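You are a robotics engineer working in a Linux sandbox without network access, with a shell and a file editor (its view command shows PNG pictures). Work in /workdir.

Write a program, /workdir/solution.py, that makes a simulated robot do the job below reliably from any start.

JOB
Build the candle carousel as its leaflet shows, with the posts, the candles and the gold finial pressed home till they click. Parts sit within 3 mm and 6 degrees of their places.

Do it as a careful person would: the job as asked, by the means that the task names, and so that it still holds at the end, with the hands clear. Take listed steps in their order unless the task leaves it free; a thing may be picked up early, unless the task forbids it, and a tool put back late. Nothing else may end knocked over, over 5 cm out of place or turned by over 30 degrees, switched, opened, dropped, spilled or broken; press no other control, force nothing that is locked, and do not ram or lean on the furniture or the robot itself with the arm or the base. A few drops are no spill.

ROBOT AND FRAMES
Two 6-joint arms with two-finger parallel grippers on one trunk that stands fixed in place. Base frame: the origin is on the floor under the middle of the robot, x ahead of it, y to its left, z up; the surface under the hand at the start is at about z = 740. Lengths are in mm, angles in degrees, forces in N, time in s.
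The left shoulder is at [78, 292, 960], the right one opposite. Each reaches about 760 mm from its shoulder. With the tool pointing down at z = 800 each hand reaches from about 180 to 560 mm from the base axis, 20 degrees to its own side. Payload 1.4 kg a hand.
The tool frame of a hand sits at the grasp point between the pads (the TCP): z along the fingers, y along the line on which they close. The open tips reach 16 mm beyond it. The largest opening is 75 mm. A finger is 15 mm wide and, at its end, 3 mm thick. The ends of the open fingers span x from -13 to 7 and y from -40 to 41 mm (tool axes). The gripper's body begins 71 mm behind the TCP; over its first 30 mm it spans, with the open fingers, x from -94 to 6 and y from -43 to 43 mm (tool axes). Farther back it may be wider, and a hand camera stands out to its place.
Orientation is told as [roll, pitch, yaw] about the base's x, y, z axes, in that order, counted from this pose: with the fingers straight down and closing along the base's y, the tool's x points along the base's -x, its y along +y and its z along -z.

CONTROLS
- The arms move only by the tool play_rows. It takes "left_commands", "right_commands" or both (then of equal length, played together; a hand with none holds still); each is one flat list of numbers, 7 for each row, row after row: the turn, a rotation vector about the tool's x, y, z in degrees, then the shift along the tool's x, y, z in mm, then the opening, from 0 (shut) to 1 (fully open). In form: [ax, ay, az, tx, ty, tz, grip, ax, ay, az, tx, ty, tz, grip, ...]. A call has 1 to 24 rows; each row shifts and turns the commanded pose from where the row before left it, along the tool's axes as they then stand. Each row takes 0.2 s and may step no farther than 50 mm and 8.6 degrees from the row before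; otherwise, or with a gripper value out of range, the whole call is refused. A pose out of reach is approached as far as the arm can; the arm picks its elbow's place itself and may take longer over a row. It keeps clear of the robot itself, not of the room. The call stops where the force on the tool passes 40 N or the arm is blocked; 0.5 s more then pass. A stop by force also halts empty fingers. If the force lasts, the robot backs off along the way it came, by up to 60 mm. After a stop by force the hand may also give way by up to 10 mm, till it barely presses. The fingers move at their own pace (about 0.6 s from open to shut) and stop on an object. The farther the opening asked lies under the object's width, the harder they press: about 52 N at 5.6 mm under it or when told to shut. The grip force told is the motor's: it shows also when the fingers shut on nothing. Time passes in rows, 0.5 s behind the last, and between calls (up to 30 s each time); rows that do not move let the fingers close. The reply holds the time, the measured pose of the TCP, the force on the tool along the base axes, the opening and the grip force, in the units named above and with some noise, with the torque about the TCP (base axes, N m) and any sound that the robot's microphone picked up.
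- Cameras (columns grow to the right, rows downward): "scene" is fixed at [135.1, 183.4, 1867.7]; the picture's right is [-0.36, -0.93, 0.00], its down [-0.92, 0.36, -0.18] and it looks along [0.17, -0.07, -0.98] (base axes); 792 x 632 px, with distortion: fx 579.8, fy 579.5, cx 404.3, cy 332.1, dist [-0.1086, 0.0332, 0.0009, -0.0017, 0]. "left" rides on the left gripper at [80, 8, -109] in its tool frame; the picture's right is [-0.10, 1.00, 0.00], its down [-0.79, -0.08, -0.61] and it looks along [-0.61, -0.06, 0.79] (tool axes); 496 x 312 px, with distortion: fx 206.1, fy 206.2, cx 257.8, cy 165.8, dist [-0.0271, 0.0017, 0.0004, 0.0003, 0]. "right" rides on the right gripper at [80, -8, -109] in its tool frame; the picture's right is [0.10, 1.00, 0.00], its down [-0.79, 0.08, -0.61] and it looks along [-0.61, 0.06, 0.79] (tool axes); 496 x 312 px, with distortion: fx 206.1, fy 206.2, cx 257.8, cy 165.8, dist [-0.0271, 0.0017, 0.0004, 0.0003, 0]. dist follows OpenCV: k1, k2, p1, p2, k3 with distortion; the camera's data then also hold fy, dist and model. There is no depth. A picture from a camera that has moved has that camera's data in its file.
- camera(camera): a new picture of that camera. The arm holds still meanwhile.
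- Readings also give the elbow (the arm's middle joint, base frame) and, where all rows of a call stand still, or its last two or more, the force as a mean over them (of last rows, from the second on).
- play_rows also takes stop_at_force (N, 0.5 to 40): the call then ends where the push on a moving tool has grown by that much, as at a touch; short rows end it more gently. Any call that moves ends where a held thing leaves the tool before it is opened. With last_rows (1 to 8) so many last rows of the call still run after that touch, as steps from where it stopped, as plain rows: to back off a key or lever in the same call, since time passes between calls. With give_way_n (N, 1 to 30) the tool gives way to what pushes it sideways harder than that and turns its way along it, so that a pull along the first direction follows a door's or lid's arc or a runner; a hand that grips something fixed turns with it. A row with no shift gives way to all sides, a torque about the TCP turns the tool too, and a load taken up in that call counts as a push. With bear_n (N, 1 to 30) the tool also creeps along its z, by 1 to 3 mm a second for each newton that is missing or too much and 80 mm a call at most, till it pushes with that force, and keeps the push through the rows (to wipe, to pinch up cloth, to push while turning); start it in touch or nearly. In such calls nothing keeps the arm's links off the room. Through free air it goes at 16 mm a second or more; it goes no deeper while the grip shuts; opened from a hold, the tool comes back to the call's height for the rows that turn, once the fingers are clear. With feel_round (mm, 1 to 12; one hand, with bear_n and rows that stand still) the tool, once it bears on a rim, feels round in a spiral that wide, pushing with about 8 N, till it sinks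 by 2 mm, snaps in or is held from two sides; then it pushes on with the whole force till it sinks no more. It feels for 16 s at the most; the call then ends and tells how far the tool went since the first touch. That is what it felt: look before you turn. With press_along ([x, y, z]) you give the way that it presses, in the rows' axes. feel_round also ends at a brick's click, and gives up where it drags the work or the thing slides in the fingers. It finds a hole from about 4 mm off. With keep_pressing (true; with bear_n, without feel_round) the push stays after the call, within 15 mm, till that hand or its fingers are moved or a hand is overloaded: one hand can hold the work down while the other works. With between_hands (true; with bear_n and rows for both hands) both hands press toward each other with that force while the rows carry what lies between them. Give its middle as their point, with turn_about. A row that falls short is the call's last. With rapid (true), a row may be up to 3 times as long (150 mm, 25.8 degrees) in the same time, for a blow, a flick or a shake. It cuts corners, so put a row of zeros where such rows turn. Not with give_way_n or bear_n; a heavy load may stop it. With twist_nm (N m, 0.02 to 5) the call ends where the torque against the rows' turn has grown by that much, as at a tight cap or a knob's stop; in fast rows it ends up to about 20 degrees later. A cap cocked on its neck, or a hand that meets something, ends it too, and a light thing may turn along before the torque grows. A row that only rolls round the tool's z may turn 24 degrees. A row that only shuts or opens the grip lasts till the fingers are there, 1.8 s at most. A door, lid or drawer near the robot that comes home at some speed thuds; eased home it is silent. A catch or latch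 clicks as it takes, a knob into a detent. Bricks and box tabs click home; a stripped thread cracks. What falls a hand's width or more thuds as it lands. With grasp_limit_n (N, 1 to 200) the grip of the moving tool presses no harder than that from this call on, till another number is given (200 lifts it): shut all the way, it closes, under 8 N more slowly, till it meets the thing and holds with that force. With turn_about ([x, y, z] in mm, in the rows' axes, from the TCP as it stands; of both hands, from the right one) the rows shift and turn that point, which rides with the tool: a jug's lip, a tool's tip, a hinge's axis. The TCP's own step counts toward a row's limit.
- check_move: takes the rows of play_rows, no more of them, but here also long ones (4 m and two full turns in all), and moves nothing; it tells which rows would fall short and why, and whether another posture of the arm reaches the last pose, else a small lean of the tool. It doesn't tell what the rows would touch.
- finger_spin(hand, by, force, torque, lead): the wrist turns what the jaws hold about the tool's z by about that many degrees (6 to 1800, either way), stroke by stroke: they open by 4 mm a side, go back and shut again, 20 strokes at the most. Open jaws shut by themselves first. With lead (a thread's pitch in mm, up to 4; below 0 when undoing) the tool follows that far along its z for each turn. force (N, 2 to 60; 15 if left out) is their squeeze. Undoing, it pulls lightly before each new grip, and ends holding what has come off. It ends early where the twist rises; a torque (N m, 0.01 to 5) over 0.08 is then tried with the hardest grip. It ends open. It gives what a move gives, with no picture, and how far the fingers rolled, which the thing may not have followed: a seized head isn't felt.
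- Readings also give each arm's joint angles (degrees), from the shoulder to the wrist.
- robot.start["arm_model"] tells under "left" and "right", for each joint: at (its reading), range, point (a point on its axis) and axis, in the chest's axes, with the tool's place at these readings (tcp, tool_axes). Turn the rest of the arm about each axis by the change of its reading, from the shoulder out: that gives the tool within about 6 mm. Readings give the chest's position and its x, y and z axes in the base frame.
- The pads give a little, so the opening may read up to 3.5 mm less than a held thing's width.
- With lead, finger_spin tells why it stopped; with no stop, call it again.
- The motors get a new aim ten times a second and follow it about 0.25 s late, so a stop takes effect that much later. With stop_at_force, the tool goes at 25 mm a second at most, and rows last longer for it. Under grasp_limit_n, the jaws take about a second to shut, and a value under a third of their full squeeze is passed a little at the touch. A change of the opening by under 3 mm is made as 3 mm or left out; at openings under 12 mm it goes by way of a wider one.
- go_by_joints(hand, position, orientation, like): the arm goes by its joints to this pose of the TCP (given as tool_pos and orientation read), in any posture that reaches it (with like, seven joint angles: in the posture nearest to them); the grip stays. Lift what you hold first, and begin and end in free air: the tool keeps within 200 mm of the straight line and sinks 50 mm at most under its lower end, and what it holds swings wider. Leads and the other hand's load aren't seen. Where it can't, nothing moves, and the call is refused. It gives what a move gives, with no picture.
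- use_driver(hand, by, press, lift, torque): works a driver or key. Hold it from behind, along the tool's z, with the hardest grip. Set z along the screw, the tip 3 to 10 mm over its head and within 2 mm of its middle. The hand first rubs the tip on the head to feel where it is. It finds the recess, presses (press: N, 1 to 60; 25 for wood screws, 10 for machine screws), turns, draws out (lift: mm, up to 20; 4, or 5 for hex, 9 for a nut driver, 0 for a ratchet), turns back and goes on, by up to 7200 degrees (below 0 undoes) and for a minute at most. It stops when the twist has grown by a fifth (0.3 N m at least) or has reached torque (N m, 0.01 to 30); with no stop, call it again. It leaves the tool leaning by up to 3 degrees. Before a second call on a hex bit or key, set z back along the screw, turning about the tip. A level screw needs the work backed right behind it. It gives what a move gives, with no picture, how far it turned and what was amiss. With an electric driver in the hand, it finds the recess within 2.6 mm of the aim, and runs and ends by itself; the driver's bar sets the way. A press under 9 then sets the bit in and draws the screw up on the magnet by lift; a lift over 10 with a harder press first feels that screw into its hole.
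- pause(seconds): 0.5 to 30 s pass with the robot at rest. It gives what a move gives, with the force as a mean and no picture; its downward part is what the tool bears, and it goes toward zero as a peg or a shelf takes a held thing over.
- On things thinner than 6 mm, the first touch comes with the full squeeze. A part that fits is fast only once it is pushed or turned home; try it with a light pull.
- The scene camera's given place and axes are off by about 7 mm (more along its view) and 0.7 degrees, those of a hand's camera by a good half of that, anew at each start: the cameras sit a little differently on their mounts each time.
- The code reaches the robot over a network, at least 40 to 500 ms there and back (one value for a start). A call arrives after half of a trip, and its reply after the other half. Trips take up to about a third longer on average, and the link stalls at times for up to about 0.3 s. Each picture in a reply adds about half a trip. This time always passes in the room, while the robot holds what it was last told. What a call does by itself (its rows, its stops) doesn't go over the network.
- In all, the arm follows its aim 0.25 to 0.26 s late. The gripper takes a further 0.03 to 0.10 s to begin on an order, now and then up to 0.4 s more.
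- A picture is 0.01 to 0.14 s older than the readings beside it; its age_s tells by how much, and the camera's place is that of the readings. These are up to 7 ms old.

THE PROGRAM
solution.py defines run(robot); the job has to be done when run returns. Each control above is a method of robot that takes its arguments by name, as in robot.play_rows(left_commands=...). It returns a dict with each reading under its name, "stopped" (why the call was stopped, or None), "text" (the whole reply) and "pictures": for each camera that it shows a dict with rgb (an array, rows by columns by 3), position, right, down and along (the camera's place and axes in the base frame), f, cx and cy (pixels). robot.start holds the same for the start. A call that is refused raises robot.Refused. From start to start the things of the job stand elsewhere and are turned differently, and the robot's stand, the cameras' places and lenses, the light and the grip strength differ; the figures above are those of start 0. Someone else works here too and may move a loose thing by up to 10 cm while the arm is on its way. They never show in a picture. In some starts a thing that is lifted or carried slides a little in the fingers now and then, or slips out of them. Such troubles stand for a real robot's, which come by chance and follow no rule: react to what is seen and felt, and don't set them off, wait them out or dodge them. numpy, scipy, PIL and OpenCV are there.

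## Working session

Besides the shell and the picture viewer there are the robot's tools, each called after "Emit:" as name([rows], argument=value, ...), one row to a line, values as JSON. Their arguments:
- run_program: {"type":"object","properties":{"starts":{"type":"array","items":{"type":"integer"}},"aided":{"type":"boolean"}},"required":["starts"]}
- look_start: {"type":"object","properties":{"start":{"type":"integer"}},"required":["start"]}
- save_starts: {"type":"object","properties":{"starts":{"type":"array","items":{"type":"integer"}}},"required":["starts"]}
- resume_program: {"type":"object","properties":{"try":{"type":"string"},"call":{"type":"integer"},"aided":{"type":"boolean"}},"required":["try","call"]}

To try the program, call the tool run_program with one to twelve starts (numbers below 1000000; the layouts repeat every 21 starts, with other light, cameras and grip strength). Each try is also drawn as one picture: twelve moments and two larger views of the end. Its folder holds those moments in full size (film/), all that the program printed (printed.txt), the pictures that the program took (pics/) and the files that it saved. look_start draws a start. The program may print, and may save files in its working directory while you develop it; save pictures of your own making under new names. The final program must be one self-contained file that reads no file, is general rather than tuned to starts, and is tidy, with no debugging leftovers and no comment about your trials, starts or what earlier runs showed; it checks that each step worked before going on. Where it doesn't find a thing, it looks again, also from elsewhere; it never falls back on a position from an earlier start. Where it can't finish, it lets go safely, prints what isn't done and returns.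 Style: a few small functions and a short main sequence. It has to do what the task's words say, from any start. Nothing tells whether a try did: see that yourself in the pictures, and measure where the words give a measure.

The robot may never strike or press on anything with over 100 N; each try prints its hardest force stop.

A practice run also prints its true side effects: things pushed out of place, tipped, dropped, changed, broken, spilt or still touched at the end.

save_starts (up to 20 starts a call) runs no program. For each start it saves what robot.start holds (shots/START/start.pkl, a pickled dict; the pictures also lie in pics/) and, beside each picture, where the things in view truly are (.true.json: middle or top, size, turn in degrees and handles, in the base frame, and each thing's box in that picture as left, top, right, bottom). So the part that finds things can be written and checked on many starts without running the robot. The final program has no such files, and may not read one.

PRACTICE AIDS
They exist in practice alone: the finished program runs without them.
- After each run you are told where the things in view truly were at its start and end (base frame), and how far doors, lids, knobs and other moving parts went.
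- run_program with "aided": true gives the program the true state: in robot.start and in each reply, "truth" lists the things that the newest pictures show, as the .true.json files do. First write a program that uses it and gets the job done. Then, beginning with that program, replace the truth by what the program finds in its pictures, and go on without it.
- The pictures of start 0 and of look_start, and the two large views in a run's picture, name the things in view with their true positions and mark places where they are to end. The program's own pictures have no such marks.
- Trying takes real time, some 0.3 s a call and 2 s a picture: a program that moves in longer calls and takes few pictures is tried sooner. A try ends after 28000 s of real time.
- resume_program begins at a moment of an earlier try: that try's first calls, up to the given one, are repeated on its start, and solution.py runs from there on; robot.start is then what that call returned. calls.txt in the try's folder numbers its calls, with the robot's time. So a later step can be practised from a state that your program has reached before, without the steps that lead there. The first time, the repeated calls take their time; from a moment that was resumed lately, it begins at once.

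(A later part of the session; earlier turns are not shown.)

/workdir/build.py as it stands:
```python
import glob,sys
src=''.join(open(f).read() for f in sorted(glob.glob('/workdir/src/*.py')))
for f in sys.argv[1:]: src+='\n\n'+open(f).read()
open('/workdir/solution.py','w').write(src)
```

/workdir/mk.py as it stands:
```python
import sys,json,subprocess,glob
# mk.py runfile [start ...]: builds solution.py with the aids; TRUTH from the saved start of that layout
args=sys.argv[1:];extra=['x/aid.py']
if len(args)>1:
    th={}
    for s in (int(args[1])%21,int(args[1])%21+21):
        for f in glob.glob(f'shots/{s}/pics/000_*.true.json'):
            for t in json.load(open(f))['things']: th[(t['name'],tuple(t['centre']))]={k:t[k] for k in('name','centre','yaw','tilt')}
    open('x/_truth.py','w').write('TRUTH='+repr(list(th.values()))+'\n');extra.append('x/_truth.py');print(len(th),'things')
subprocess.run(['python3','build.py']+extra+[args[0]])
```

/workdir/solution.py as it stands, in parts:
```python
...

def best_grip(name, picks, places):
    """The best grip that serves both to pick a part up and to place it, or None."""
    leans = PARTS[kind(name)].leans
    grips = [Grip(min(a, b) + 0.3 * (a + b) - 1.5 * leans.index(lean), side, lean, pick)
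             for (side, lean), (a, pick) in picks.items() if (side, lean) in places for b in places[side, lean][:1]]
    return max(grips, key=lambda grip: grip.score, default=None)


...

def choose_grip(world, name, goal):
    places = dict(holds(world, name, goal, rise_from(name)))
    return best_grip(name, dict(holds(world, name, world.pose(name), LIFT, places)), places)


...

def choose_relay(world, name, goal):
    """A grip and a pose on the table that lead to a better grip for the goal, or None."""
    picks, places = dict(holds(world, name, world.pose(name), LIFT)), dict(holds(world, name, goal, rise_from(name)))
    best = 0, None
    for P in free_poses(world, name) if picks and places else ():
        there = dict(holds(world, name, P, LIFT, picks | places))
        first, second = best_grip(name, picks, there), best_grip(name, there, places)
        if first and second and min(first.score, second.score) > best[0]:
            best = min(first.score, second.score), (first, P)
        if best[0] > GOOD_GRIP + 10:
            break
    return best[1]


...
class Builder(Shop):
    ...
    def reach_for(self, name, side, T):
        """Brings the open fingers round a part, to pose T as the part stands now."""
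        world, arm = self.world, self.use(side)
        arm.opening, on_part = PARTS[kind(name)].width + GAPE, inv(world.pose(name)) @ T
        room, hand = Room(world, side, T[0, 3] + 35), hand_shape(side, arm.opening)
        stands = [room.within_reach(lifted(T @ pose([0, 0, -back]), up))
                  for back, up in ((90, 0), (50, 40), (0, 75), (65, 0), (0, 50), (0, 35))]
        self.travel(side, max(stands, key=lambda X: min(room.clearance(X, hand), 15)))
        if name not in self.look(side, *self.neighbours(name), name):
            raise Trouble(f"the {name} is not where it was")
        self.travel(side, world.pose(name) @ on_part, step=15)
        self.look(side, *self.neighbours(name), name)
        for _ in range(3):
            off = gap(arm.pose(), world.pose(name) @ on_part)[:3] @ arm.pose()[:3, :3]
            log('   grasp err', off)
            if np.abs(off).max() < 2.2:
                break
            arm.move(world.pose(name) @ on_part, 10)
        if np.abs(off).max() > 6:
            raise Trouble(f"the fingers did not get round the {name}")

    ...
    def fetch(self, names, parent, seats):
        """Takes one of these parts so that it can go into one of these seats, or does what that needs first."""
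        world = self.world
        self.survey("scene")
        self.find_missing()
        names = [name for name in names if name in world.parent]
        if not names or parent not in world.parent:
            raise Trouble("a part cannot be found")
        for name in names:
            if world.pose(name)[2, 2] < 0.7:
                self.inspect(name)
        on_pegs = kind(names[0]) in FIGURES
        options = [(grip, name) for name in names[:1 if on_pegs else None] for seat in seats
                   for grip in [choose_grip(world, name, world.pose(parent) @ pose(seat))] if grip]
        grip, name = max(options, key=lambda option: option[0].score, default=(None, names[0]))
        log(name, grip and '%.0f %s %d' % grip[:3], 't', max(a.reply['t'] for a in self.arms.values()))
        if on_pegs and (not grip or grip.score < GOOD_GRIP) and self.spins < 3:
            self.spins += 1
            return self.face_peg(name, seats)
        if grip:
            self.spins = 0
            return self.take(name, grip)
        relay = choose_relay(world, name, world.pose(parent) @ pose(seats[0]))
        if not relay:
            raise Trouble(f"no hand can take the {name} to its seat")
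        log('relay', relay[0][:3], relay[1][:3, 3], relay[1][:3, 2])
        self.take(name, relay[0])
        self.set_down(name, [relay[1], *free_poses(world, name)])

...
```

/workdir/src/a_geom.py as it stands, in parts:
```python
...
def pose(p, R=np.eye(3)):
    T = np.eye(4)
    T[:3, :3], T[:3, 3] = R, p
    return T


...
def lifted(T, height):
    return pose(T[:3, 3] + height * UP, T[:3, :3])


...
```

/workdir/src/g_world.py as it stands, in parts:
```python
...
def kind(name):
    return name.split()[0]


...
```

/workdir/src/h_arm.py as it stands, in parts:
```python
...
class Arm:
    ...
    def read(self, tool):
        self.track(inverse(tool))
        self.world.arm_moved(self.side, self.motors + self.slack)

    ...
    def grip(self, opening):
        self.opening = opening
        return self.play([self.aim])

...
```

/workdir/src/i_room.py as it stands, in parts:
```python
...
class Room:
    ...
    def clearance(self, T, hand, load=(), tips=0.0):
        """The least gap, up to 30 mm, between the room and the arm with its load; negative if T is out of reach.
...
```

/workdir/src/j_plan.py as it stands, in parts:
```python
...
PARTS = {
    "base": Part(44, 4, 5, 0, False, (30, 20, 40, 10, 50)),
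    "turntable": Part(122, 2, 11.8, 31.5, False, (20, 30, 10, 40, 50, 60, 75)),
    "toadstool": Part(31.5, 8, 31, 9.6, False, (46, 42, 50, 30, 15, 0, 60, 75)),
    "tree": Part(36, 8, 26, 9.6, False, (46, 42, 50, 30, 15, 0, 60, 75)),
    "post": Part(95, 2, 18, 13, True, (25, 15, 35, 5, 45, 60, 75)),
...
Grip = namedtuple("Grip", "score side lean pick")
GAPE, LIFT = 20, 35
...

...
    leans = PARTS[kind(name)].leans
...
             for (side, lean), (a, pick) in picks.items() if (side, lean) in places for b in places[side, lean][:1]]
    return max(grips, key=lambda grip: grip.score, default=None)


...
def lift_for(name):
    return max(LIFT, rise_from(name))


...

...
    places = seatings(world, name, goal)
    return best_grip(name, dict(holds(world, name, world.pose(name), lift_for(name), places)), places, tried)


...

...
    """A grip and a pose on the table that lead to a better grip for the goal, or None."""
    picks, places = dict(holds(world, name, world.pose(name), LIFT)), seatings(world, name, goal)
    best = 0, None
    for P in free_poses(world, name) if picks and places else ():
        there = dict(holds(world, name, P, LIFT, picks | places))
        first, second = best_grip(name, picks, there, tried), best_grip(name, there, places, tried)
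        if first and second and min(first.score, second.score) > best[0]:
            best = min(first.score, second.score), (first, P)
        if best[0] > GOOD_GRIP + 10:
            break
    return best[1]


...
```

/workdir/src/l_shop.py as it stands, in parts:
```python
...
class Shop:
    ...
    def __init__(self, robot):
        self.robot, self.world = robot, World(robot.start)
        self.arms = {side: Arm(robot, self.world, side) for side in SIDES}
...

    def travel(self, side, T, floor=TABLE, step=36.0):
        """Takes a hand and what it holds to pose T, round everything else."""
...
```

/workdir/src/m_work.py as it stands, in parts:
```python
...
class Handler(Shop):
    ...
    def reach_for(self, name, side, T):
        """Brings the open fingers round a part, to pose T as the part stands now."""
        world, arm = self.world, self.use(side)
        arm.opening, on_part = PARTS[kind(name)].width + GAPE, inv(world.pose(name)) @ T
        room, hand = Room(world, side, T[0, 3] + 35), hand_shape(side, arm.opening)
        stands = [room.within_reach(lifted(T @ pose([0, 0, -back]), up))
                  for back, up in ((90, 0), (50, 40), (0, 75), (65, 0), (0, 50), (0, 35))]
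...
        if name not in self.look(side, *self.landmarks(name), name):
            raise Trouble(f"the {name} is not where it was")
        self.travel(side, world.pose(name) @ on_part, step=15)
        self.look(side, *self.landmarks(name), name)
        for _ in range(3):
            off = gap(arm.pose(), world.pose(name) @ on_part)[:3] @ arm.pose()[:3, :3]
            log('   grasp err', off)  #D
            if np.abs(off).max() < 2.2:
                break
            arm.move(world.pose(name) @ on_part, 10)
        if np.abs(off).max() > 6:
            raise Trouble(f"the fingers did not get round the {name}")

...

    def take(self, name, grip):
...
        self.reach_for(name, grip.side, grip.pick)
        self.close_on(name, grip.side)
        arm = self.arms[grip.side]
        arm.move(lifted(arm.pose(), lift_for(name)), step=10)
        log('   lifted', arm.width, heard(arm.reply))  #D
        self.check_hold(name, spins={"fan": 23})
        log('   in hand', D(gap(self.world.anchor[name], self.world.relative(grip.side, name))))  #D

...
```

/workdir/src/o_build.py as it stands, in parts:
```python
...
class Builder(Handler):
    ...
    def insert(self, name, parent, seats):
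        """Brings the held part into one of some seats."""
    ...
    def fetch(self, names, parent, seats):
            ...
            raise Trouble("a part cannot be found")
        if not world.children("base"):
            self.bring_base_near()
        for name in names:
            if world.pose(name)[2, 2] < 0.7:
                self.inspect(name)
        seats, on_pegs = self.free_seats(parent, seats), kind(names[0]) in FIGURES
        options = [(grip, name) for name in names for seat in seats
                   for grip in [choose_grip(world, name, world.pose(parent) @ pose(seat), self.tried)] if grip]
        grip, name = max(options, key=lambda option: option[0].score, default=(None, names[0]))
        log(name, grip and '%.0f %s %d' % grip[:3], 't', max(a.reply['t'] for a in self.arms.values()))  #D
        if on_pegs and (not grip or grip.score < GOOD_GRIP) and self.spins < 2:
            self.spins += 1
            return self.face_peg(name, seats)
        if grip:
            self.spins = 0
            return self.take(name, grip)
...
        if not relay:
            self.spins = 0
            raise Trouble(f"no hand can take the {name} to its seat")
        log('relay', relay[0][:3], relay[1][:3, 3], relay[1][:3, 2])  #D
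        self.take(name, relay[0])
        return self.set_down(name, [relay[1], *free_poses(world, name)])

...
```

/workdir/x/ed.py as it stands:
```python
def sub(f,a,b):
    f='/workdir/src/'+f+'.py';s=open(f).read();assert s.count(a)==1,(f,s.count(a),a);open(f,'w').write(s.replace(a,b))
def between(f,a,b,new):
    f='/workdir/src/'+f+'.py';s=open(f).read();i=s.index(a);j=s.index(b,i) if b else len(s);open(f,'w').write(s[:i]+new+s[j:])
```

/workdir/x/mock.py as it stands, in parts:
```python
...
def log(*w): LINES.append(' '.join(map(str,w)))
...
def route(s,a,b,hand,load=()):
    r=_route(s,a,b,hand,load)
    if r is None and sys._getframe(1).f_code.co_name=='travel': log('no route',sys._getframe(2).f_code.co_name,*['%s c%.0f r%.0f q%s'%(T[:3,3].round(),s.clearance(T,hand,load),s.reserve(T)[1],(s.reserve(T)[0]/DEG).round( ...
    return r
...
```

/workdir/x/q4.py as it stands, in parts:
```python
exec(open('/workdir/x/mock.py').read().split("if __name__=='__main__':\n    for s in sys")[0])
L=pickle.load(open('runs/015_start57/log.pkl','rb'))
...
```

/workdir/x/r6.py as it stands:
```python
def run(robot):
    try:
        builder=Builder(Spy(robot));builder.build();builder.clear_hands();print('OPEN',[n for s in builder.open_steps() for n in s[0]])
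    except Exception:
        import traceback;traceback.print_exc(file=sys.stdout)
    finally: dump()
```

```bash
cd /workdir && python3 - <<'E'
import sys;sys.path.insert(0,'x')
from ed import *
sub('m_work','''        self.travel(side, max(stands, key=lambda X: min(room.clearance(X, hand), 15)))
''','''        stands = (X for X in sorted(stands, key=lambda X: -min(room.clearance(X, hand), 15))
                  if room.route(X, T, hand) is not None and room.route(arm.pose(), X, hand) is not None)
        self.travel(side, next(stands, lifted(T, LIFT)))
''')
sub('j_plan','''def best_grip(name, picks, places):
    """The best grip that serves both to pick a part up and to place it, or None."""
    leans = PARTS[kind(name)].leans
    grips = [Grip(min(a, b) + 0.3 * (a + b) - 1.5 * leans.index(lean), side, lean, pick)
''','''def best_grip(name, picks, places, tried):
    """The best grip that serves both to pick a part up and to place it, or None. Grips that were tried count less."""
    leans = PARTS[kind(name)].leans
    grips = [Grip(min(a, b) + 0.3 * (a + b) - 1.5 * leans.index(lean) - 8 * tried[name, side, lean], side, lean, pick)
''')
sub('j_plan','def choose_grip(world, name, goal):','def choose_grip(world, name, goal, tried):')
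sub('j_plan','lift_for(name), places)), places)','lift_for(name), places)), places, tried)')
sub('j_plan','def choose_relay(world, name, goal):','def choose_relay(world, name, goal, tried):')
sub('j_plan','best_grip(name, picks, there), best_grip(name, there, places)','best_grip(name, picks, there, tried), best_grip(name, there, places, tried)')
sub('o_build','choose_grip(world, name, world.pose(parent) @ pose(seat))','choose_grip(world, name, world.pose(parent) @ pose(seat), self.tried)')
sub('o_build','''        relay = next(filter(None, (choose_relay(world, name, world.pose(parent) @ pose(seat)) for seat in seats)), None)
''','''        relays = (choose_relay(world, name, world.pose(parent) @ pose(seat), self.tried) for seat in seats)
        relay = next(filter(None, relays), None)
''')
sub('m_work','''    def take(self, name, grip):
''','''    def take(self, name, grip):
        self.tried[name, grip.side, grip.lean] += 1
''')
sub('l_shop','self.parked, self.hands_seen, self.last_seen = set(), set(), {}','self.parked, self.hands_seen, self.last_seen, self.tried = set(), set(), {}, Counter()')
s=open('x/mock.py').read().replace("if r is None: log(","if r is None and sys._getframe(1).f_code.co_name=='travel': log(");open('x/mock.py','w').write(s)
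E
(python3 x/mock.py 14 > /tmp/m0.txt 2>&1 &) ; timeout 560 python3 x/mock.py 7 > /tmp/m1.txt 2>&1; sleep 5; cat /tmp/m0.txt /tmp/m1.txt | cut -c1-900
```

```text
14 24s cpu 584s sim ok spin -171.93151225695638 l 18|finial 106 l 70|finial regrip l 25
the left hand has no free way
the left hand has no free way
the left hand has no free way
the left hand has no free way
the left hand has no free way
the left hand has no free way
7 45s cpu 654s sim ok move base [-20.   0.   0.   0.   0.   0.]|spin -132.91144367894853 l 14|finial None|relay (np.float64(102.10413231527443), 'l', 115) [366.08 240.   749.15] [0.99 0.   0.1 ]|finial 104 l 70|no route reach_for [360. 246. 827.] c30 r40 q[ -7.   7.  45. -73. -12. -26.] [385. 240. 810.] c9 r25 q[ -6.  44.  -3. -27.  -4.  16.]|TROUBLE the l hand has no free way|finial 103 l 84|no route reach_for [360. 246. 827.] c30 r40 q[ -7.   7.  45. -73. -12. -26.] [383. 240. 795.] c9 r46 q[ -8.  33.  16. -48.  -0.  18.]|TROUBLE the l hand has no free way|finial 98 l 62|no route reach_for [360. 246. 827.] c30 r40 q[ -7.   7.  45. -73. -12. -26.] [386. 240. 810.] c9 r14 q[ -6.  52. -14. -16.  -6.  14.]|TROUBLE the l hand has no free way|finial 96 l 70|no route reach_for [360. 246. 827.] c30 r40 q[ -7.   7.  45. -73. -12. -26.] [385. 240. 810.] c9 r25 q[ -6.  44.  -3. -27.  -4.  16.]|TR
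```

```bash
cd /workdir && ls && wc -l src/*.py x/aid.py x/r6.py mk.py
```

```text
build.py
mk.py
mont.py
pics
runs
shots
solution.py
src
start0
tab.py
v
x
    75 src/a_geom.py
   102 src/b_shape.py
    66 src/c_parts.py
   155 src/d_vision.py
    58 src/e_fit.py
    69 src/f_kin.py
   195 src/g_world.py
   148 src/h_arm.py
   113 src/i_room.py
   185 src/j_plan.py
   150 src/k_find.py
   155 src/l_shop.py
   117 src/m_work.py
   153 src/n_seat.py
   219 src/o_build.py
    41 x/aid.py
     6 x/r6.py
    10 mk.py
  2017 total
```

```bash
cd /workdir && cat mk.py x/aid.py x/r6.py x/l.sh
```

```text
import sys,json,subprocess,glob
# mk.py runfile [start ...]: builds solution.py with the aids; TRUTH from the saved start of that layout
args=sys.argv[1:];extra=['x/aid.py']
if len(args)>1:
    th={}
    for s in (int(args[1])%21,int(args[1])%21+21):
        for f in glob.glob(f'shots/{s}/pics/000_*.true.json'):
            for t in json.load(open(f))['things']: th[(t['name'],tuple(t['centre']))]={k:t[k] for k in('name','centre','yaw','tilt')}
    open('x/_truth.py','w').write('TRUTH='+repr(list(th.values()))+'\n');extra.append('x/_truth.py');print(len(th),'things')
subprocess.run(['python3','build.py']+extra+[args[0]])
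import pickle, time, sys
np.set_printoptions(precision=2,suppress=True,linewidth=170)
NAMES={'carousel base':'base','carousel turntable':'turntable','wooden fir tree':'tree','wooden toadstool':'toadstool','green bridge':'bridge','carousel fan wheel':'fan','turned post':'post','red carousel candle':'candle','gold finial':'finial','drilled storage block':'block'}
LOG=[]
def put_truth(world,things,sd=.4):
    n={}
    for t in things:
        k=NAMES.get(t['name'])
        if not k: continue
        n[k]=n.get(k,0)+1;name=k+(f' {n[k]}' if k in('toadstool','post','candle') else '')
        if k=='finial':
            R=rz(t['yaw']*DEG)@ry(-t['tilt']*DEG);T=pose(np.array(t['centre'])-17*R[:,2],R)
        else: T=pose(t['centre'][:2]+[745 if k in('post','candle') else 740],rz((t['yaw']+30*(k=='turntable'))*DEG))
        world.put(name,None,T,doubts([sd,sd,.3],.1,.4))
def dump(name='log.pkl'): pickle.dump(LOG,open(name,'wb'))
class Spy:
    def __init__(s,robot): s.r=robot;s.start=robot.start;s.last=None;s.n=0
    def __getattr__(s,k):
        f=getattr(s.r,k)
        def g(**kw):
            s.last=f(**kw);s.n+=1
            h=heard(s.last)
            if k=='camera' and 'heard' in h or 'thud' in h or 'left the' in h: log('   !!',h)
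            return s.last
        return g
def D(v): return v/doubts(1,1,1)
def log(*words): print(*words,flush=True,file=open('log.txt','a'))
def view_pose(world,side,P,dist,yaw,tilt,elev):
    R=facing(yaw,tilt);ray=rz(yaw)@[np.cos(elev),0,-np.sin(elev)]
    return pose(P-dist*ray-R@world.relative(side,side+' camera')[:3,3],R)
def heard(r): return ' / '.join(l for l in r['text'].split('\n') if not l.startswith(('left_','right_','chest','t:','stops so far','left joints','right joints')))
def freeze(S):
    W={k:v for k,v in vars(S.world).items() if k!='hands'}
    A={s:{k:v for k,v in vars(a).items() if k not in('robot','world','reply')} for s,a in S.arms.items()}
    return pickle.dumps((W,A,{k:v for k,v in vars(S).items() if k not in('robot','world','arms')}))
def thaw(S,blob):
    W,A,rest=pickle.loads(blob);vars(S.world).update(W);vars(S).update(rest)
    for s,a in S.arms.items(): vars(a).update(A[s]);S.world.hands[s]=hand_shape(s,round(a.width*4)/4)
def snap(S,side,tag,**k):
    W=S.world;cam=side+' camera';r=S.robot.last
    LOG.append(dict(tag=tag,side=side,pic=r['pictures'][side],truth=r.get('truth'),t=r.get('t'),call=S.robot.n,tints=list(W.tints[side]),cam=W.pose(cam),poses={n:W.pose(n) for n in W.things()+list(SIDES)},parents=dict(W.parent),opening={s:W.hands[s].extent[:4,1].max()*-2 for s in SIDES},**k))
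def run(robot):
    try:
        builder=Builder(Spy(robot));builder.build();builder.clear_hands();print('OPEN',[n for s in builder.open_steps() for n in s[0]])
    except Exception:
        import traceback;traceback.print_exc(file=sys.stdout)
    finally: dump()
#!/bin/bash
# l.sh RUN [pattern] : compact log without travel/survey lines
sed 's/  */ /g; s/toadstool/toad/g; s/turntable/tt/g; s/\[ /[/g' runs/$1*/log.txt | grep -v "^ travel\|^ survey\|^pegs\|^ -\?0\.\|^ grasp\|^ width" | cut -c1-${W:-150}
```

```bash
cd /workdir && cat src/a_geom.py src/b_shape.py src/c_parts.py src/d_vision.py
```

```text
from collections import Counter, namedtuple
from contextlib import suppress
from functools import cached_property, lru_cache
from itertools import product

import cv2
import numpy as np
from scipy.ndimage import gaussian_filter, gaussian_filter1d, maximum_filter
from scipy.sparse.csgraph import dijkstra
from scipy.spatial import ConvexHull, cKDTree

TABLE = 740.0
UP = np.array([0.0, 0.0, 1.0])
DEG = np.pi / 180


# ---------------------------------------------------------------- poses

def turn(vector):
    return cv2.Rodrigues(np.array(vector, float))[0]


def turn_of(R):
    sine = np.array([R[2, 1] - R[1, 2], R[0, 2] - R[2, 0], R[1, 0] - R[0, 1]]) / 2
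    return cv2.Rodrigues(np.ascontiguousarray(R))[0].ravel() if np.trace(R) < 2.999 else sine * (1 + sine @ sine / 6)


def rx(a):
    return turn([a, 0, 0])


def ry(a):
    return turn([0, a, 0])


def rz(a):
    return turn([0, 0, a])


def pose(p, R=np.eye(3)):
    T = np.eye(4)
    T[:3, :3], T[:3, 3] = R, p
    return T


def inv(T):
    return pose(-T[:3, :3].T @ T[:3, 3], T[:3, :3].T)


def carry(T, points):
    return np.asarray(points) @ T[:3, :3].T + T[:3, 3]


def nudged(T, v):
    """T shifted by v[:3] and turned about its origin by v[3:], both along the parent's axes."""
    return pose(T[:3, 3] + v[:3], turn(v[3:]) @ T[:3, :3])


def gap(A, B):
    """The nudge that takes pose A to pose B."""
    return np.r_[B[:3, 3] - A[:3, 3], turn_of(B[:3, :3] @ A[:3, :3].T)]


def lifted(T, height):
    return pose(T[:3, 3] + height * UP, T[:3, :3])


def unit(v):
    return v / (np.linalg.norm(v, axis=-1, keepdims=True) + 1e-12)


def swing(a, b):
    """The smallest rotation that takes direction a to direction b."""
    axis = np.cross(a, b)
    return turn(unit(axis) * np.arctan2(np.linalg.norm(axis), a @ b))


# ---------------------------------------------------------------- shapes

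RED, GREEN, WALNUT, PINE, BRASS, BLACK, HOLE, PALE, PLAIN = range(9)


class Shape:
    """Turned bodies (x, y, profile of (r, z, paint)) and convex bodies (corners, paint).

    A profile runs from below, round the outside, to the top. PLAIN surfaces hide what lies
    behind them, but their own outline is not looked for."""

    def __init__(self, lathes=(), hulls=()):
        self.cones = np.array([(x, y, *a[:2], *b[:2], a[2]) for x, y, profile in lathes
                               for a, b in zip(profile, profile[1:])], float).reshape(-1, 7)
        self.hulls, rims = [], []
        for corners, paint in hulls:
            hull = ConvexHull(np.array(corners, float))
            self.hulls.append((np.unique(hull.equations.round(5), axis=0), paint))
            for face, corner_ids in enumerate(hull.simplices):
                for k in range(3):
                    flat = hull.equations[face, :3] @ hull.equations[hull.neighbors[face, k], :3] > 0.9999
                    if not flat and paint != PLAIN:
                        a, b, c = hull.points[np.roll(corner_ids, -k - 1)]
                        rims.append(np.r_[a, b, c, hull.equations[face, :3], paint])
        self.rims = np.array(rims).reshape(-1, 13)
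        ring = np.array([(1, 0), (0, 1), (-1, 0), (0, -1)])
        self.extent = np.vstack([np.c_[c[:2] + c[k] * ring, np.full(4, c[k + 1])] for c in self.cones for k in (2, 4)]
                                + [np.array(corners, float) for corners, _ in hulls])
        self.middle = (self.extent.min(0) + self.extent.max(0)) / 2
        self.radius = np.linalg.norm(self.extent - self.middle, axis=1).max()

    @cached_property
    def skin(self):
        """Points that cover the surface, a few mm apart."""
        points = [np.c_[np.array(around(int(1.5 * r) + 1, r)) + (x, y), np.full(int(1.5 * r) + 1, z)]
                  for x, y, r0, z0, r1, z1, _ in self.cones
                  for r, z in np.linspace((r0, z0), (r1, z1), int(np.hypot(r1 - r0, z1 - z0) / 5) + 2)]
        for a, b, c in self.rims[:, :9].reshape(-1, 3, 3):
            for share in np.linspace(0, 1, int(np.linalg.norm(c - (a + b) / 2) / 5) + 2):
                points.append(c + share * (np.linspace(a, b, int(np.linalg.norm(b - a) / 5) + 2) - c))
        points = np.vstack(points)
        return points[np.unique((points / 4).round(), axis=0, return_index=True)[1]]

    def cast(self, eye, rays):
        """For unit rays from the eye: distance to the first surface, its paint and its normal."""
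        far, paint, normal = np.full(len(rays), np.inf), np.full(len(rays), -1), np.zeros((len(rays), 3))
        if len(self.cones):
            x, y, r0, z0, r1, z1, paints = self.cones.T
            rise = np.where(abs(z1 - z0) < 0.01, 0.01, z1 - z0)
            slope = (r1 - r0) / rise
            ox, oy, r, dr = eye[0] - x, eye[1] - y, r0 + slope * (eye[2] - z0), slope * rays[:, 2:]
            a = 1 - rays[:, 2:] ** 2 - dr * dr
            b = ox * rays[:, :1] + oy * rays[:, 1:2] - r * dr
            root = b * b - a * (ox * ox + oy * oy - r * r)
            t = (-b - np.sign(rise) * np.sqrt(abs(root))) / np.where(a == 0, 1e-12, a)
            along = (eye[2] + t * rays[:, 2:] - z0) / rise
            t[(root < 0) | (t < 0) | (along < 0) | (along > 1)] = np.inf
            k, far = t.argmin(1), t.min(1)
            hit = np.isfinite(far)
            k = k[hit]
            outward = unit(eye[:2] + far[hit, None] * rays[hit, :2] - self.cones[k, :2])
            paint[hit], normal[hit] = paints[k], unit(np.c_[outward * rise[k, None], (r0 - r1)[k]])
        for planes, hull_paint in self.hulls:
            rate = rays @ planes[:, :3].T
            t = -(planes[:, :3] @ eye + planes[:, 3]) / np.where(rate == 0, 1e-12, rate)
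            enter = np.where(rate < 0, t, -np.inf)
            near = enter.max(1)
            hit = (near > 0) & (near < np.where(rate >= 0, t, np.inf).min(1)) & (near < far - 0.05)
            far[hit], paint[hit], normal[hit] = near[hit], hull_paint, planes[enter[hit].argmax(1), :3]
        return far, paint, normal

    def borders(self, eye, step):
        """Points on the borders of the surfaces that face the eye: place, tangent, inward direction."""
        found = [np.zeros((0, 9))]
        for x, y, r0, z0, r1, z1, paint in self.cones:
            if paint == PLAIN:
                continue
            dr, dz = r1 - r0, z1 - z0
            distance, bearing = np.hypot(eye[0] - x, eye[1] - y), np.arctan2(eye[1] - y, eye[0] - x)
            for r, z, way in ((r0, z0, 1), (r1, z1, -1)):
                a = np.linspace(0, 2 * np.pi, max(8, int(2 * np.pi * r / step)) if r > 0 else 0, endpoint=False)
                a = a[dz * (distance * np.cos(a - bearing) - r) - dr * (eye[2] - z) > 0]
                c, s, one = np.cos(a), np.sin(a), np.ones(len(a))
                found.append(np.c_[x + r * c, y + r * s, z * one, -s, c, 0 * one, way * np.c_[dr * c, dr * s, dz * one]])
            grazing = (r0 + dr / dz * (eye[2] - z0)) / distance if dz > 0 else 1
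            count = round(np.hypot(dr, dz) / step)
            if abs(grazing) < 1 and count:
                t = (np.arange(count)[:, None] + 0.5) / count
                for side in (-1, 1):
                    c, s = np.cos(bearing + side * np.arccos(grazing)), np.sin(bearing + side * np.arccos(grazing))
                    line = np.array([dr * c, dr * s, dz])
                    found.append(np.c_[[x + r0 * c, y + r0 * s, z0] + t * line,
                                       np.tile(np.r_[line, -c, -s, 0], (count, 1))])
        for a, b, c, normal in self.rims[:, :12].reshape(-1, 4, 3):
            count = round(np.linalg.norm(b - a) / step)
            if normal @ (eye - a) > 0 and count:
                t = (np.arange(count)[:, None] + 0.5) / count
                found.append(np.c_[a + t * (b - a), np.tile(np.r_[b - a, c - a], (count, 1))])
        found = np.vstack(found)
        return found[:, :3], unit(found[:, 3:6]), unit(found[:, 6:])


def box(xs, ys, zs):
    return [(x, y, z) for x in xs for y in ys for z in zs]


def around(count, radius):
    return [(radius * np.cos(a), radius * np.sin(a)) for a in np.arange(count) * 2 * np.pi / count]


def blade(angle):
    corners = [(r, side * half, face) for r, half in ((11, 3.6), (68, 12.6)) for side in (-1, 1) for face in (-1, 1)]
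    return (corners @ rx(24 * DEG).T + 8.2 * UP) @ rz(angle).T, PINE


SOCKETS = [(78, 0), (-78, 0)]
CUPS = [(58, 62), (58, -62), (-58, 62), (-58, -62)]
PEGS = around(3, 33)
SLOTS = [(x, y) for x in (-60, 0, 60) for y in (-30, 30)]

SHAPES = {
    "base": Shape(
        [(0, 0, [(102.8, 0.4, WALNUT), (105.8, 5, WALNUT), (105.9, 10, WALNUT), (103.2, 16, WALNUT), (100.2, 20, WALNUT),
                 (11.9, 20, PLAIN), (11.9, 24.6, BRASS), (2.5, 24.6, PLAIN), (2.5, 52, PLAIN), (0, 57, PLAIN)])]
        + [(x, y, [(14, 20, PINE), (14, 33, PINE), (9.25, 33, PLAIN), (9.25, 20, PLAIN)]) for x, y in SOCKETS]
        + [(x, y, [(10.75, 20, PLAIN), (10.75, 30.7, BRASS), (7.2, 30.7, PLAIN), (7.2, 20, PLAIN)]) for x, y in CUPS]),
    "turntable": Shape(
        [(0, 0, [(0, 0, PLAIN), (53, 0, PLAIN), (53, 2.6, RED), (53, 8, PINE), (8.9, 8, PINE), (8.9, 74.8, PINE),
                 (5.9, 74.8, PINE), (5.9, 145.4, PINE), (3.4, 145.4, BRASS), (3.4, 177, BRASS), (1.8, 178.6, BRASS),
                 (0, 178.6, PLAIN)])]
        + [(x, y, [(2.7, 8, PINE), (2.7, 17.4, PLAIN), (0, 17.6, PLAIN)]) for x, y in PEGS]),
    "toadstool": Shape([(0, 0, [(0, 0, PLAIN), (9.25, 0, PALE), (9.25, 26.6, RED), (15.5, 26.6, RED), (15.5, 36.3, RED),
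                                (11.2, 43.7, RED), (5.1, 45.9, RED), (0, 47.1, PLAIN)])]),
    "tree": Shape([(0, 0, [(0, 0, PLAIN), (11.8, 0, WALNUT), (11.8, 13.7, GREEN), (15.5, 13.7, GREEN), (15.5, 24.4, GREEN),
                           (8.9, 31.2, GREEN), (13, 31.2, GREEN), (13, 40.8, GREEN), (6.2, 47.7, GREEN),
                           (9.1, 47.7, GREEN), (1.1, 63.1, GREEN), (0, 63.1, PLAIN)])]),
    "post": Shape([(0, 0, [(0, 0, PLAIN), (9, 0, PINE), (9, 28.9, PINE), (6.4, 34.4, PINE), (9.1, 40.5, PINE),
                           (6.5, 46.7, PINE), (9, 53, PINE), (9, 109.9, GREEN), (9, 115.8, PINE), (9, 130, PINE),
                           (4, 130, PINE), (4, 145, PINE), (3, 146, PINE), (0, 146, PLAIN)])]),
    "candle": Shape([(0, 0, [(0, 0, RED), (6.95, 0, RED), (6.95, 63.2, RED), (1.1, 71, PLAIN), (0, 71, PLAIN)])]),
    "bridge": Shape([(x, 0, [(r, 13.6, HOLE), (0, 13.6, PLAIN)]) for x, r in ((-78, 4.8), (0, 7), (78, 4.8))],
                    [(box((-96, 96), (-14, 14), (0, 13.5)), GREEN)]),
    "fan": Shape([(0, 0, [(0, 0, RED), (14.4, 0, RED), (14.4, 24, RED), (3.6, 24, PLAIN), (3.6, 5, PLAIN)])],
                 [blade(k * np.pi / 4) for k in range(8)]),
    "finial": Shape([(0, 0, [(0, 10, PLAIN), (3.7, 10, PLAIN), (3.7, 0, BRASS), (9.2, 0, BRASS), (9.2, 12, BRASS),
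                             (10.2, 13, BRASS), (10.8, 15.7, BRASS), (10.6, 20.6, BRASS), (7.1, 24.4, BRASS),
                             (2.5, 28.7, BRASS), (1, 34.2, BRASS), (0, 34.2, PLAIN)])]),
    "block": Shape(hulls=[(box((-85, 85), (-51.8, 51.8), (0, 22.8)), PINE)]),
}


@lru_cache(200)
def hand_shape(side, opening):
    """The gripper, in the tool's frame."""
    sign = 1 if side == "left" else -1
    tip = [(5.5, 0, 15), (5.5, 3, 15), (-4, 0, 14), (-4, 2, 14)]
    knee = [(5.5, 0, -14), (5.5, 6.8, -14), (-25, 0, -14), (-25, 2, -14)]
    shin = [(5.5, 0, -50), (5.5, 22.3, -50), (-51, 0, -50), (-51, 8, -50)]
    root = [(5.5, 0, -63), (5.5, 24, -54), (5.5, 25, -63), (-60, 0, -63), (-60, 10, -63)]
    hulls = [(np.array(corners) * [1, way, 1] + [0, way * opening / 2, 0], paint) for way in (-1, 1)
             for corners, paint in ((tip + knee, BLACK), (knee + shin, BLACK), (shin + root, PLAIN),
                                    (box((-94, 5.5), (0, 25), (-71, -63)), PLAIN))]
    hulls.append((box((-94, 5.5), (sign * (opening / 2 - 35), sign * opening / 2), (-76, -64)), PLAIN))
    hulls.append((box((-94, 6), (-43, 43), (-101, -74)), PLAIN))
    hulls.append((box((-75, -13), (-31, 31), (-190, -101)), PLAIN))
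    return Shape(hulls=hulls)


# ---------------------------------------------------------------- pictures

def ramp(x, low, high):
    return np.clip((x - low) / (high - low), 0, 1)


def stated_pose(data):
    left, _, right = np.linalg.svd(np.array([data["right"], data["down"], data["along"]]).T)
    return pose(data["position"], left @ right)


class Picture:
    """A picture, balanced on the grey table, with a map for each paint of how well the pixels match it.

    tints holds the table's colour in this camera's earlier pictures."""

    def __init__(self, data, tints):
        self.focal = np.array([data["f"], data.get("fy", data["f"])])
        self.centre = np.array([data["cx"], data["cy"]])
        self.lens = np.array(data.get("dist", np.zeros(5)), float)
        self.stated = stated_pose(data)
        self.size = np.array(data["rgb"].shape[1::-1])
        rgb = data["rgb"].astype(np.float32)
        grey = self.table_grey(rgb)
        tints.append(grey / grey[1])
        self.rgb = rgb / np.float32(grey[1] * np.median(tints, axis=0))
        hue, sat, val = cv2.split(cv2.cvtColor(self.rgb, cv2.COLOR_RGB2HSV))
        hue = (hue + 60) % 360 - 60
        yellow = ramp(hue, 27, 32) * ramp(hue, 68, 55) * ramp(val, 0.05, 0.16)
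        self.paints = np.array([
            ramp(hue, -22, -12) * ramp(hue, 20, 12) * ramp(sat, 0.3, 0.55) * ramp(val, 0.05, 0.18),
            ramp(hue, 60, 90) * ramp(hue, 175, 155) * ramp(sat, 0.12, 0.28) * ramp(val * sat, 0.02, 0.06),
            ramp(hue, 10, 18) * ramp(hue, 35, 30) * ramp(sat, 0.2, 0.42) * ramp(val, 1.15, 0.95) * ramp(val, 0.04, 0.1),
            yellow * ramp(sat + 0.25 * np.minimum(val, 1), 0.35, 0.5) * ramp(sat + 0.4 * val, 1.2, 1.05),
            yellow * ramp(sat + 0.4 * val, 0.7, 0.98),
            ramp(val, 0.5, 0.25) * ramp(val * sat, 0.16, 0.07),
            ramp(val, 1.0, 0.0),
            ramp(sat, 0.3, 0.15) * ramp(val, 0.3, 0.55),
        ], np.float32)
        self.dark = ramp(val, 0.36, 0.14)

    def table_grey(self, rgb):
        spots = np.mgrid[200:660:10, -500:600:10, TABLE:TABLE + 1].reshape(3, -1).T
        spots = carry(inv(self.stated), spots)
        pixels = self.project(spots[spots[:, 2] > 30])
        pixels = pixels[self.inside(pixels)].astype(int)
        for colours in (rgb[pixels[:, 1], pixels[:, 0]], rgb.reshape(-1, 3)[::7]):
            grey = colours[(colours.max(1) > 85) & (np.ptp(colours, axis=1) < 0.24 * colours.max(1))]
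            if len(grey) > 60:
                return np.median(grey, axis=0)
        return np.float32([170, 170, 170])

    def project(self, points):
        """Pixels of points that are given in the camera's frame."""
        x, y = (points[:, :2] / np.maximum(points[:, 2:], 1)).T
        k1, k2, p1, p2, _ = self.lens
        r = np.minimum(x * x + y * y, 4)
        scale = 1 + k1 * r + k2 * r * r
        return np.c_[x * scale + 2 * p1 * x * y + p2 * (r + 2 * x * x),
                     y * scale + 2 * p2 * x * y + p1 * (r + 2 * y * y)] * self.focal + self.centre

    def rays(self, pixels):
        flat = (np.array(pixels, float).reshape(-1, 1, 2) - self.centre) / self.focal
        flat = cv2.undistortPoints(flat, np.eye(3), self.lens).reshape(-1, 2)
        return unit(np.c_[flat, np.ones(len(flat))])

    def inside(self, pixels, margin=1):
        return ((pixels >= margin) & (pixels <= self.size - 1 - margin)).all(-1)


def look_up(image, pixels, how=cv2.INTER_LINEAR):
    pixels = pixels.astype(np.float32)
    return cv2.remap(image, pixels[..., 0], pixels[..., 1], how, borderMode=cv2.BORDER_REPLICATE)


def first_hit(bodies, rays):
    """Distance, paint and normal of what rays from the camera meet among (shape, pose in the camera)."""
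    far, paint, normal = np.full(len(rays), np.inf), np.full(len(rays), -1), np.zeros((len(rays), 3))
    for shape, T in bodies:
        middle = carry(T, shape.middle)
        near = np.flatnonzero(middle @ middle - np.maximum(rays @ middle, 0) ** 2 < shape.radius ** 2)
        if len(near):
            t, p, n = shape.cast(inv(T)[:3, 3], rays[near] @ T[:3, :3])
            hit = t < far[near]
            far[near[hit]], paint[near[hit]], normal[near[hit]] = t[hit], p[hit], n[hit] @ T[:3, :3].T
    return far, paint, normal


class Outline:
    """The edges that a shape at pose T in the camera should show among the other bodies."""

    def __init__(self, picture, shape, T, others=(), up=None, spacing=2.5):
        step = spacing * np.linalg.norm(carry(T, shape.middle)) / picture.focal[0]
        points, tangents, inward = shape.borders(inv(T)[:3, 3], step)
        seen = carry(T, points)
        keep = picture.inside(picture.project(seen), 3) & (seen[:, 2] > 15)
        points, seen = points[keep], seen[keep]
        tangents, inward = tangents[keep] @ T[:3, :3].T, inward[keep] @ T[:3, :3].T
        rays, distance = unit(seen), np.linalg.norm(seen, axis=1)
        out = unit(np.cross(rays, tangents))
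        out *= -np.sign((out * inward).sum(1, keepdims=True)) / picture.focal[0]
        far, paint, normal = first_hit([(shape, T)], unit(rays - 0.1 * out))
        _, beyond, beyond_normal = first_hit([(shape, T), *others], unit(rays + 0.1 * out))
        shade = (beyond_normal - normal) @ (T[:3, 2] if up is None else up)
        keep = (abs(far - distance) < 3) & (paint != PLAIN) & ((beyond != paint) | (shade > 0.7))
        for side in (-1.5, 2.5):
            keep &= first_hit(others, unit(rays + side * out))[0] > distance - 1
        self.points, self.shaded = points[keep], (beyond == paint)[keep]
        self.paint = np.where(self.shaded, HOLE, paint[keep])
        self.pixels, self.dim = picture.project(seen[keep]), 0.7 * (np.linalg.norm(carry(T, shape.middle)) < 230)
        along = unit(picture.project((seen + 0.1 * tangents)[keep]) - self.pixels)
        across = np.c_[along[:, 1], -along[:, 0]]
        self.normals = across * np.sign((across * (picture.project((seen + distance[:, None] * out)[keep])
                                                   - self.pixels)).sum(1, keepdims=True))

    def contrast(self, picture, pixels, reach):
        """How much better the picture matches each edge's paint just inside these pixels than outside;
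        and how well it matches on both sides."""
        step, both = np.zeros((2, *pixels.shape[:2]), np.float32)
        for paint in np.unique(self.paint):
            ours = self.paint == paint
            sides = [pixels[ours] + way * reach * self.normals[ours, None] for way in (-1, 1)]
            image = -2.7 * picture.rgb[..., 1] if paint == HOLE else picture.paints[paint]
            inner, outer = (look_up(image, side) for side in sides)
            step[ours], both[ours] = inner - outer, np.clip(np.minimum(inner, outer), 0, 1)
            if paint in (RED, GREEN, PINE, BRASS):
                shadow = look_up(picture.dark, sides[0]) - np.maximum(outer, look_up(picture.dark, sides[1]))
                step[ours] += self.dim * np.maximum(shadow, 0)
        return np.clip(1.5 * step, -1, 1), both

    def candidates(self, picture, reach, count=4):
        """For each edge point the likeliest edges along its normal: offsets in pixels, and qualities."""
        offsets = np.arange(-reach - 1.5, reach + 1.6, 0.25)
        lines = self.pixels[:, None] + offsets[:, None] * self.normals[:, None]
        aside = np.c_[self.normals[:, 1], -self.normals[:, 0]][:, None]
        colours = sum(look_up(picture.rgb, lines + k * aside, cv2.INTER_CUBIC) for k in (-0.7, 0, 0.7)) / 3
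        slope = 4 * np.linalg.norm(gaussian_filter1d(colours, 1.5, axis=1, order=1), axis=2)
        before, here, after = slope[:, :-2], slope[:, 1:-1], slope[:, 2:]
        light = 0.25 + 0.75 * colours[:, 1:-1].max(2)
        step, both = self.contrast(picture, lines[:, 1:-1], 1.3)
        quality = ((here > before) & (here >= after)) * ramp(here / light, 0.04, 0.17) * np.maximum(step, 0.3 * both)
        exact = offsets[1:-1] + 0.125 * (before - after) / np.minimum(before - 2 * here + after, -1e-9)
        best = np.argsort(-quality, axis=1)[:, :count]
        quality = np.take_along_axis(quality, best, 1)
        return np.where(quality > 0, np.take_along_axis(exact, best, 1), 0), quality

    def rates(self, picture, T):
        """Pixels that each edge point moves along its normal per unit of nudge to T."""
        arms = self.points @ T[:3, :3].T
        seen = arms + T[:3, 3]
        shift = np.array([((picture.project(seen + 0.1 * axis) - picture.project(seen)) * self.normals).sum(1) * 10
                          for axis in np.eye(3)]).T
        return np.c_[shift, np.cross(arms, shift)]
```

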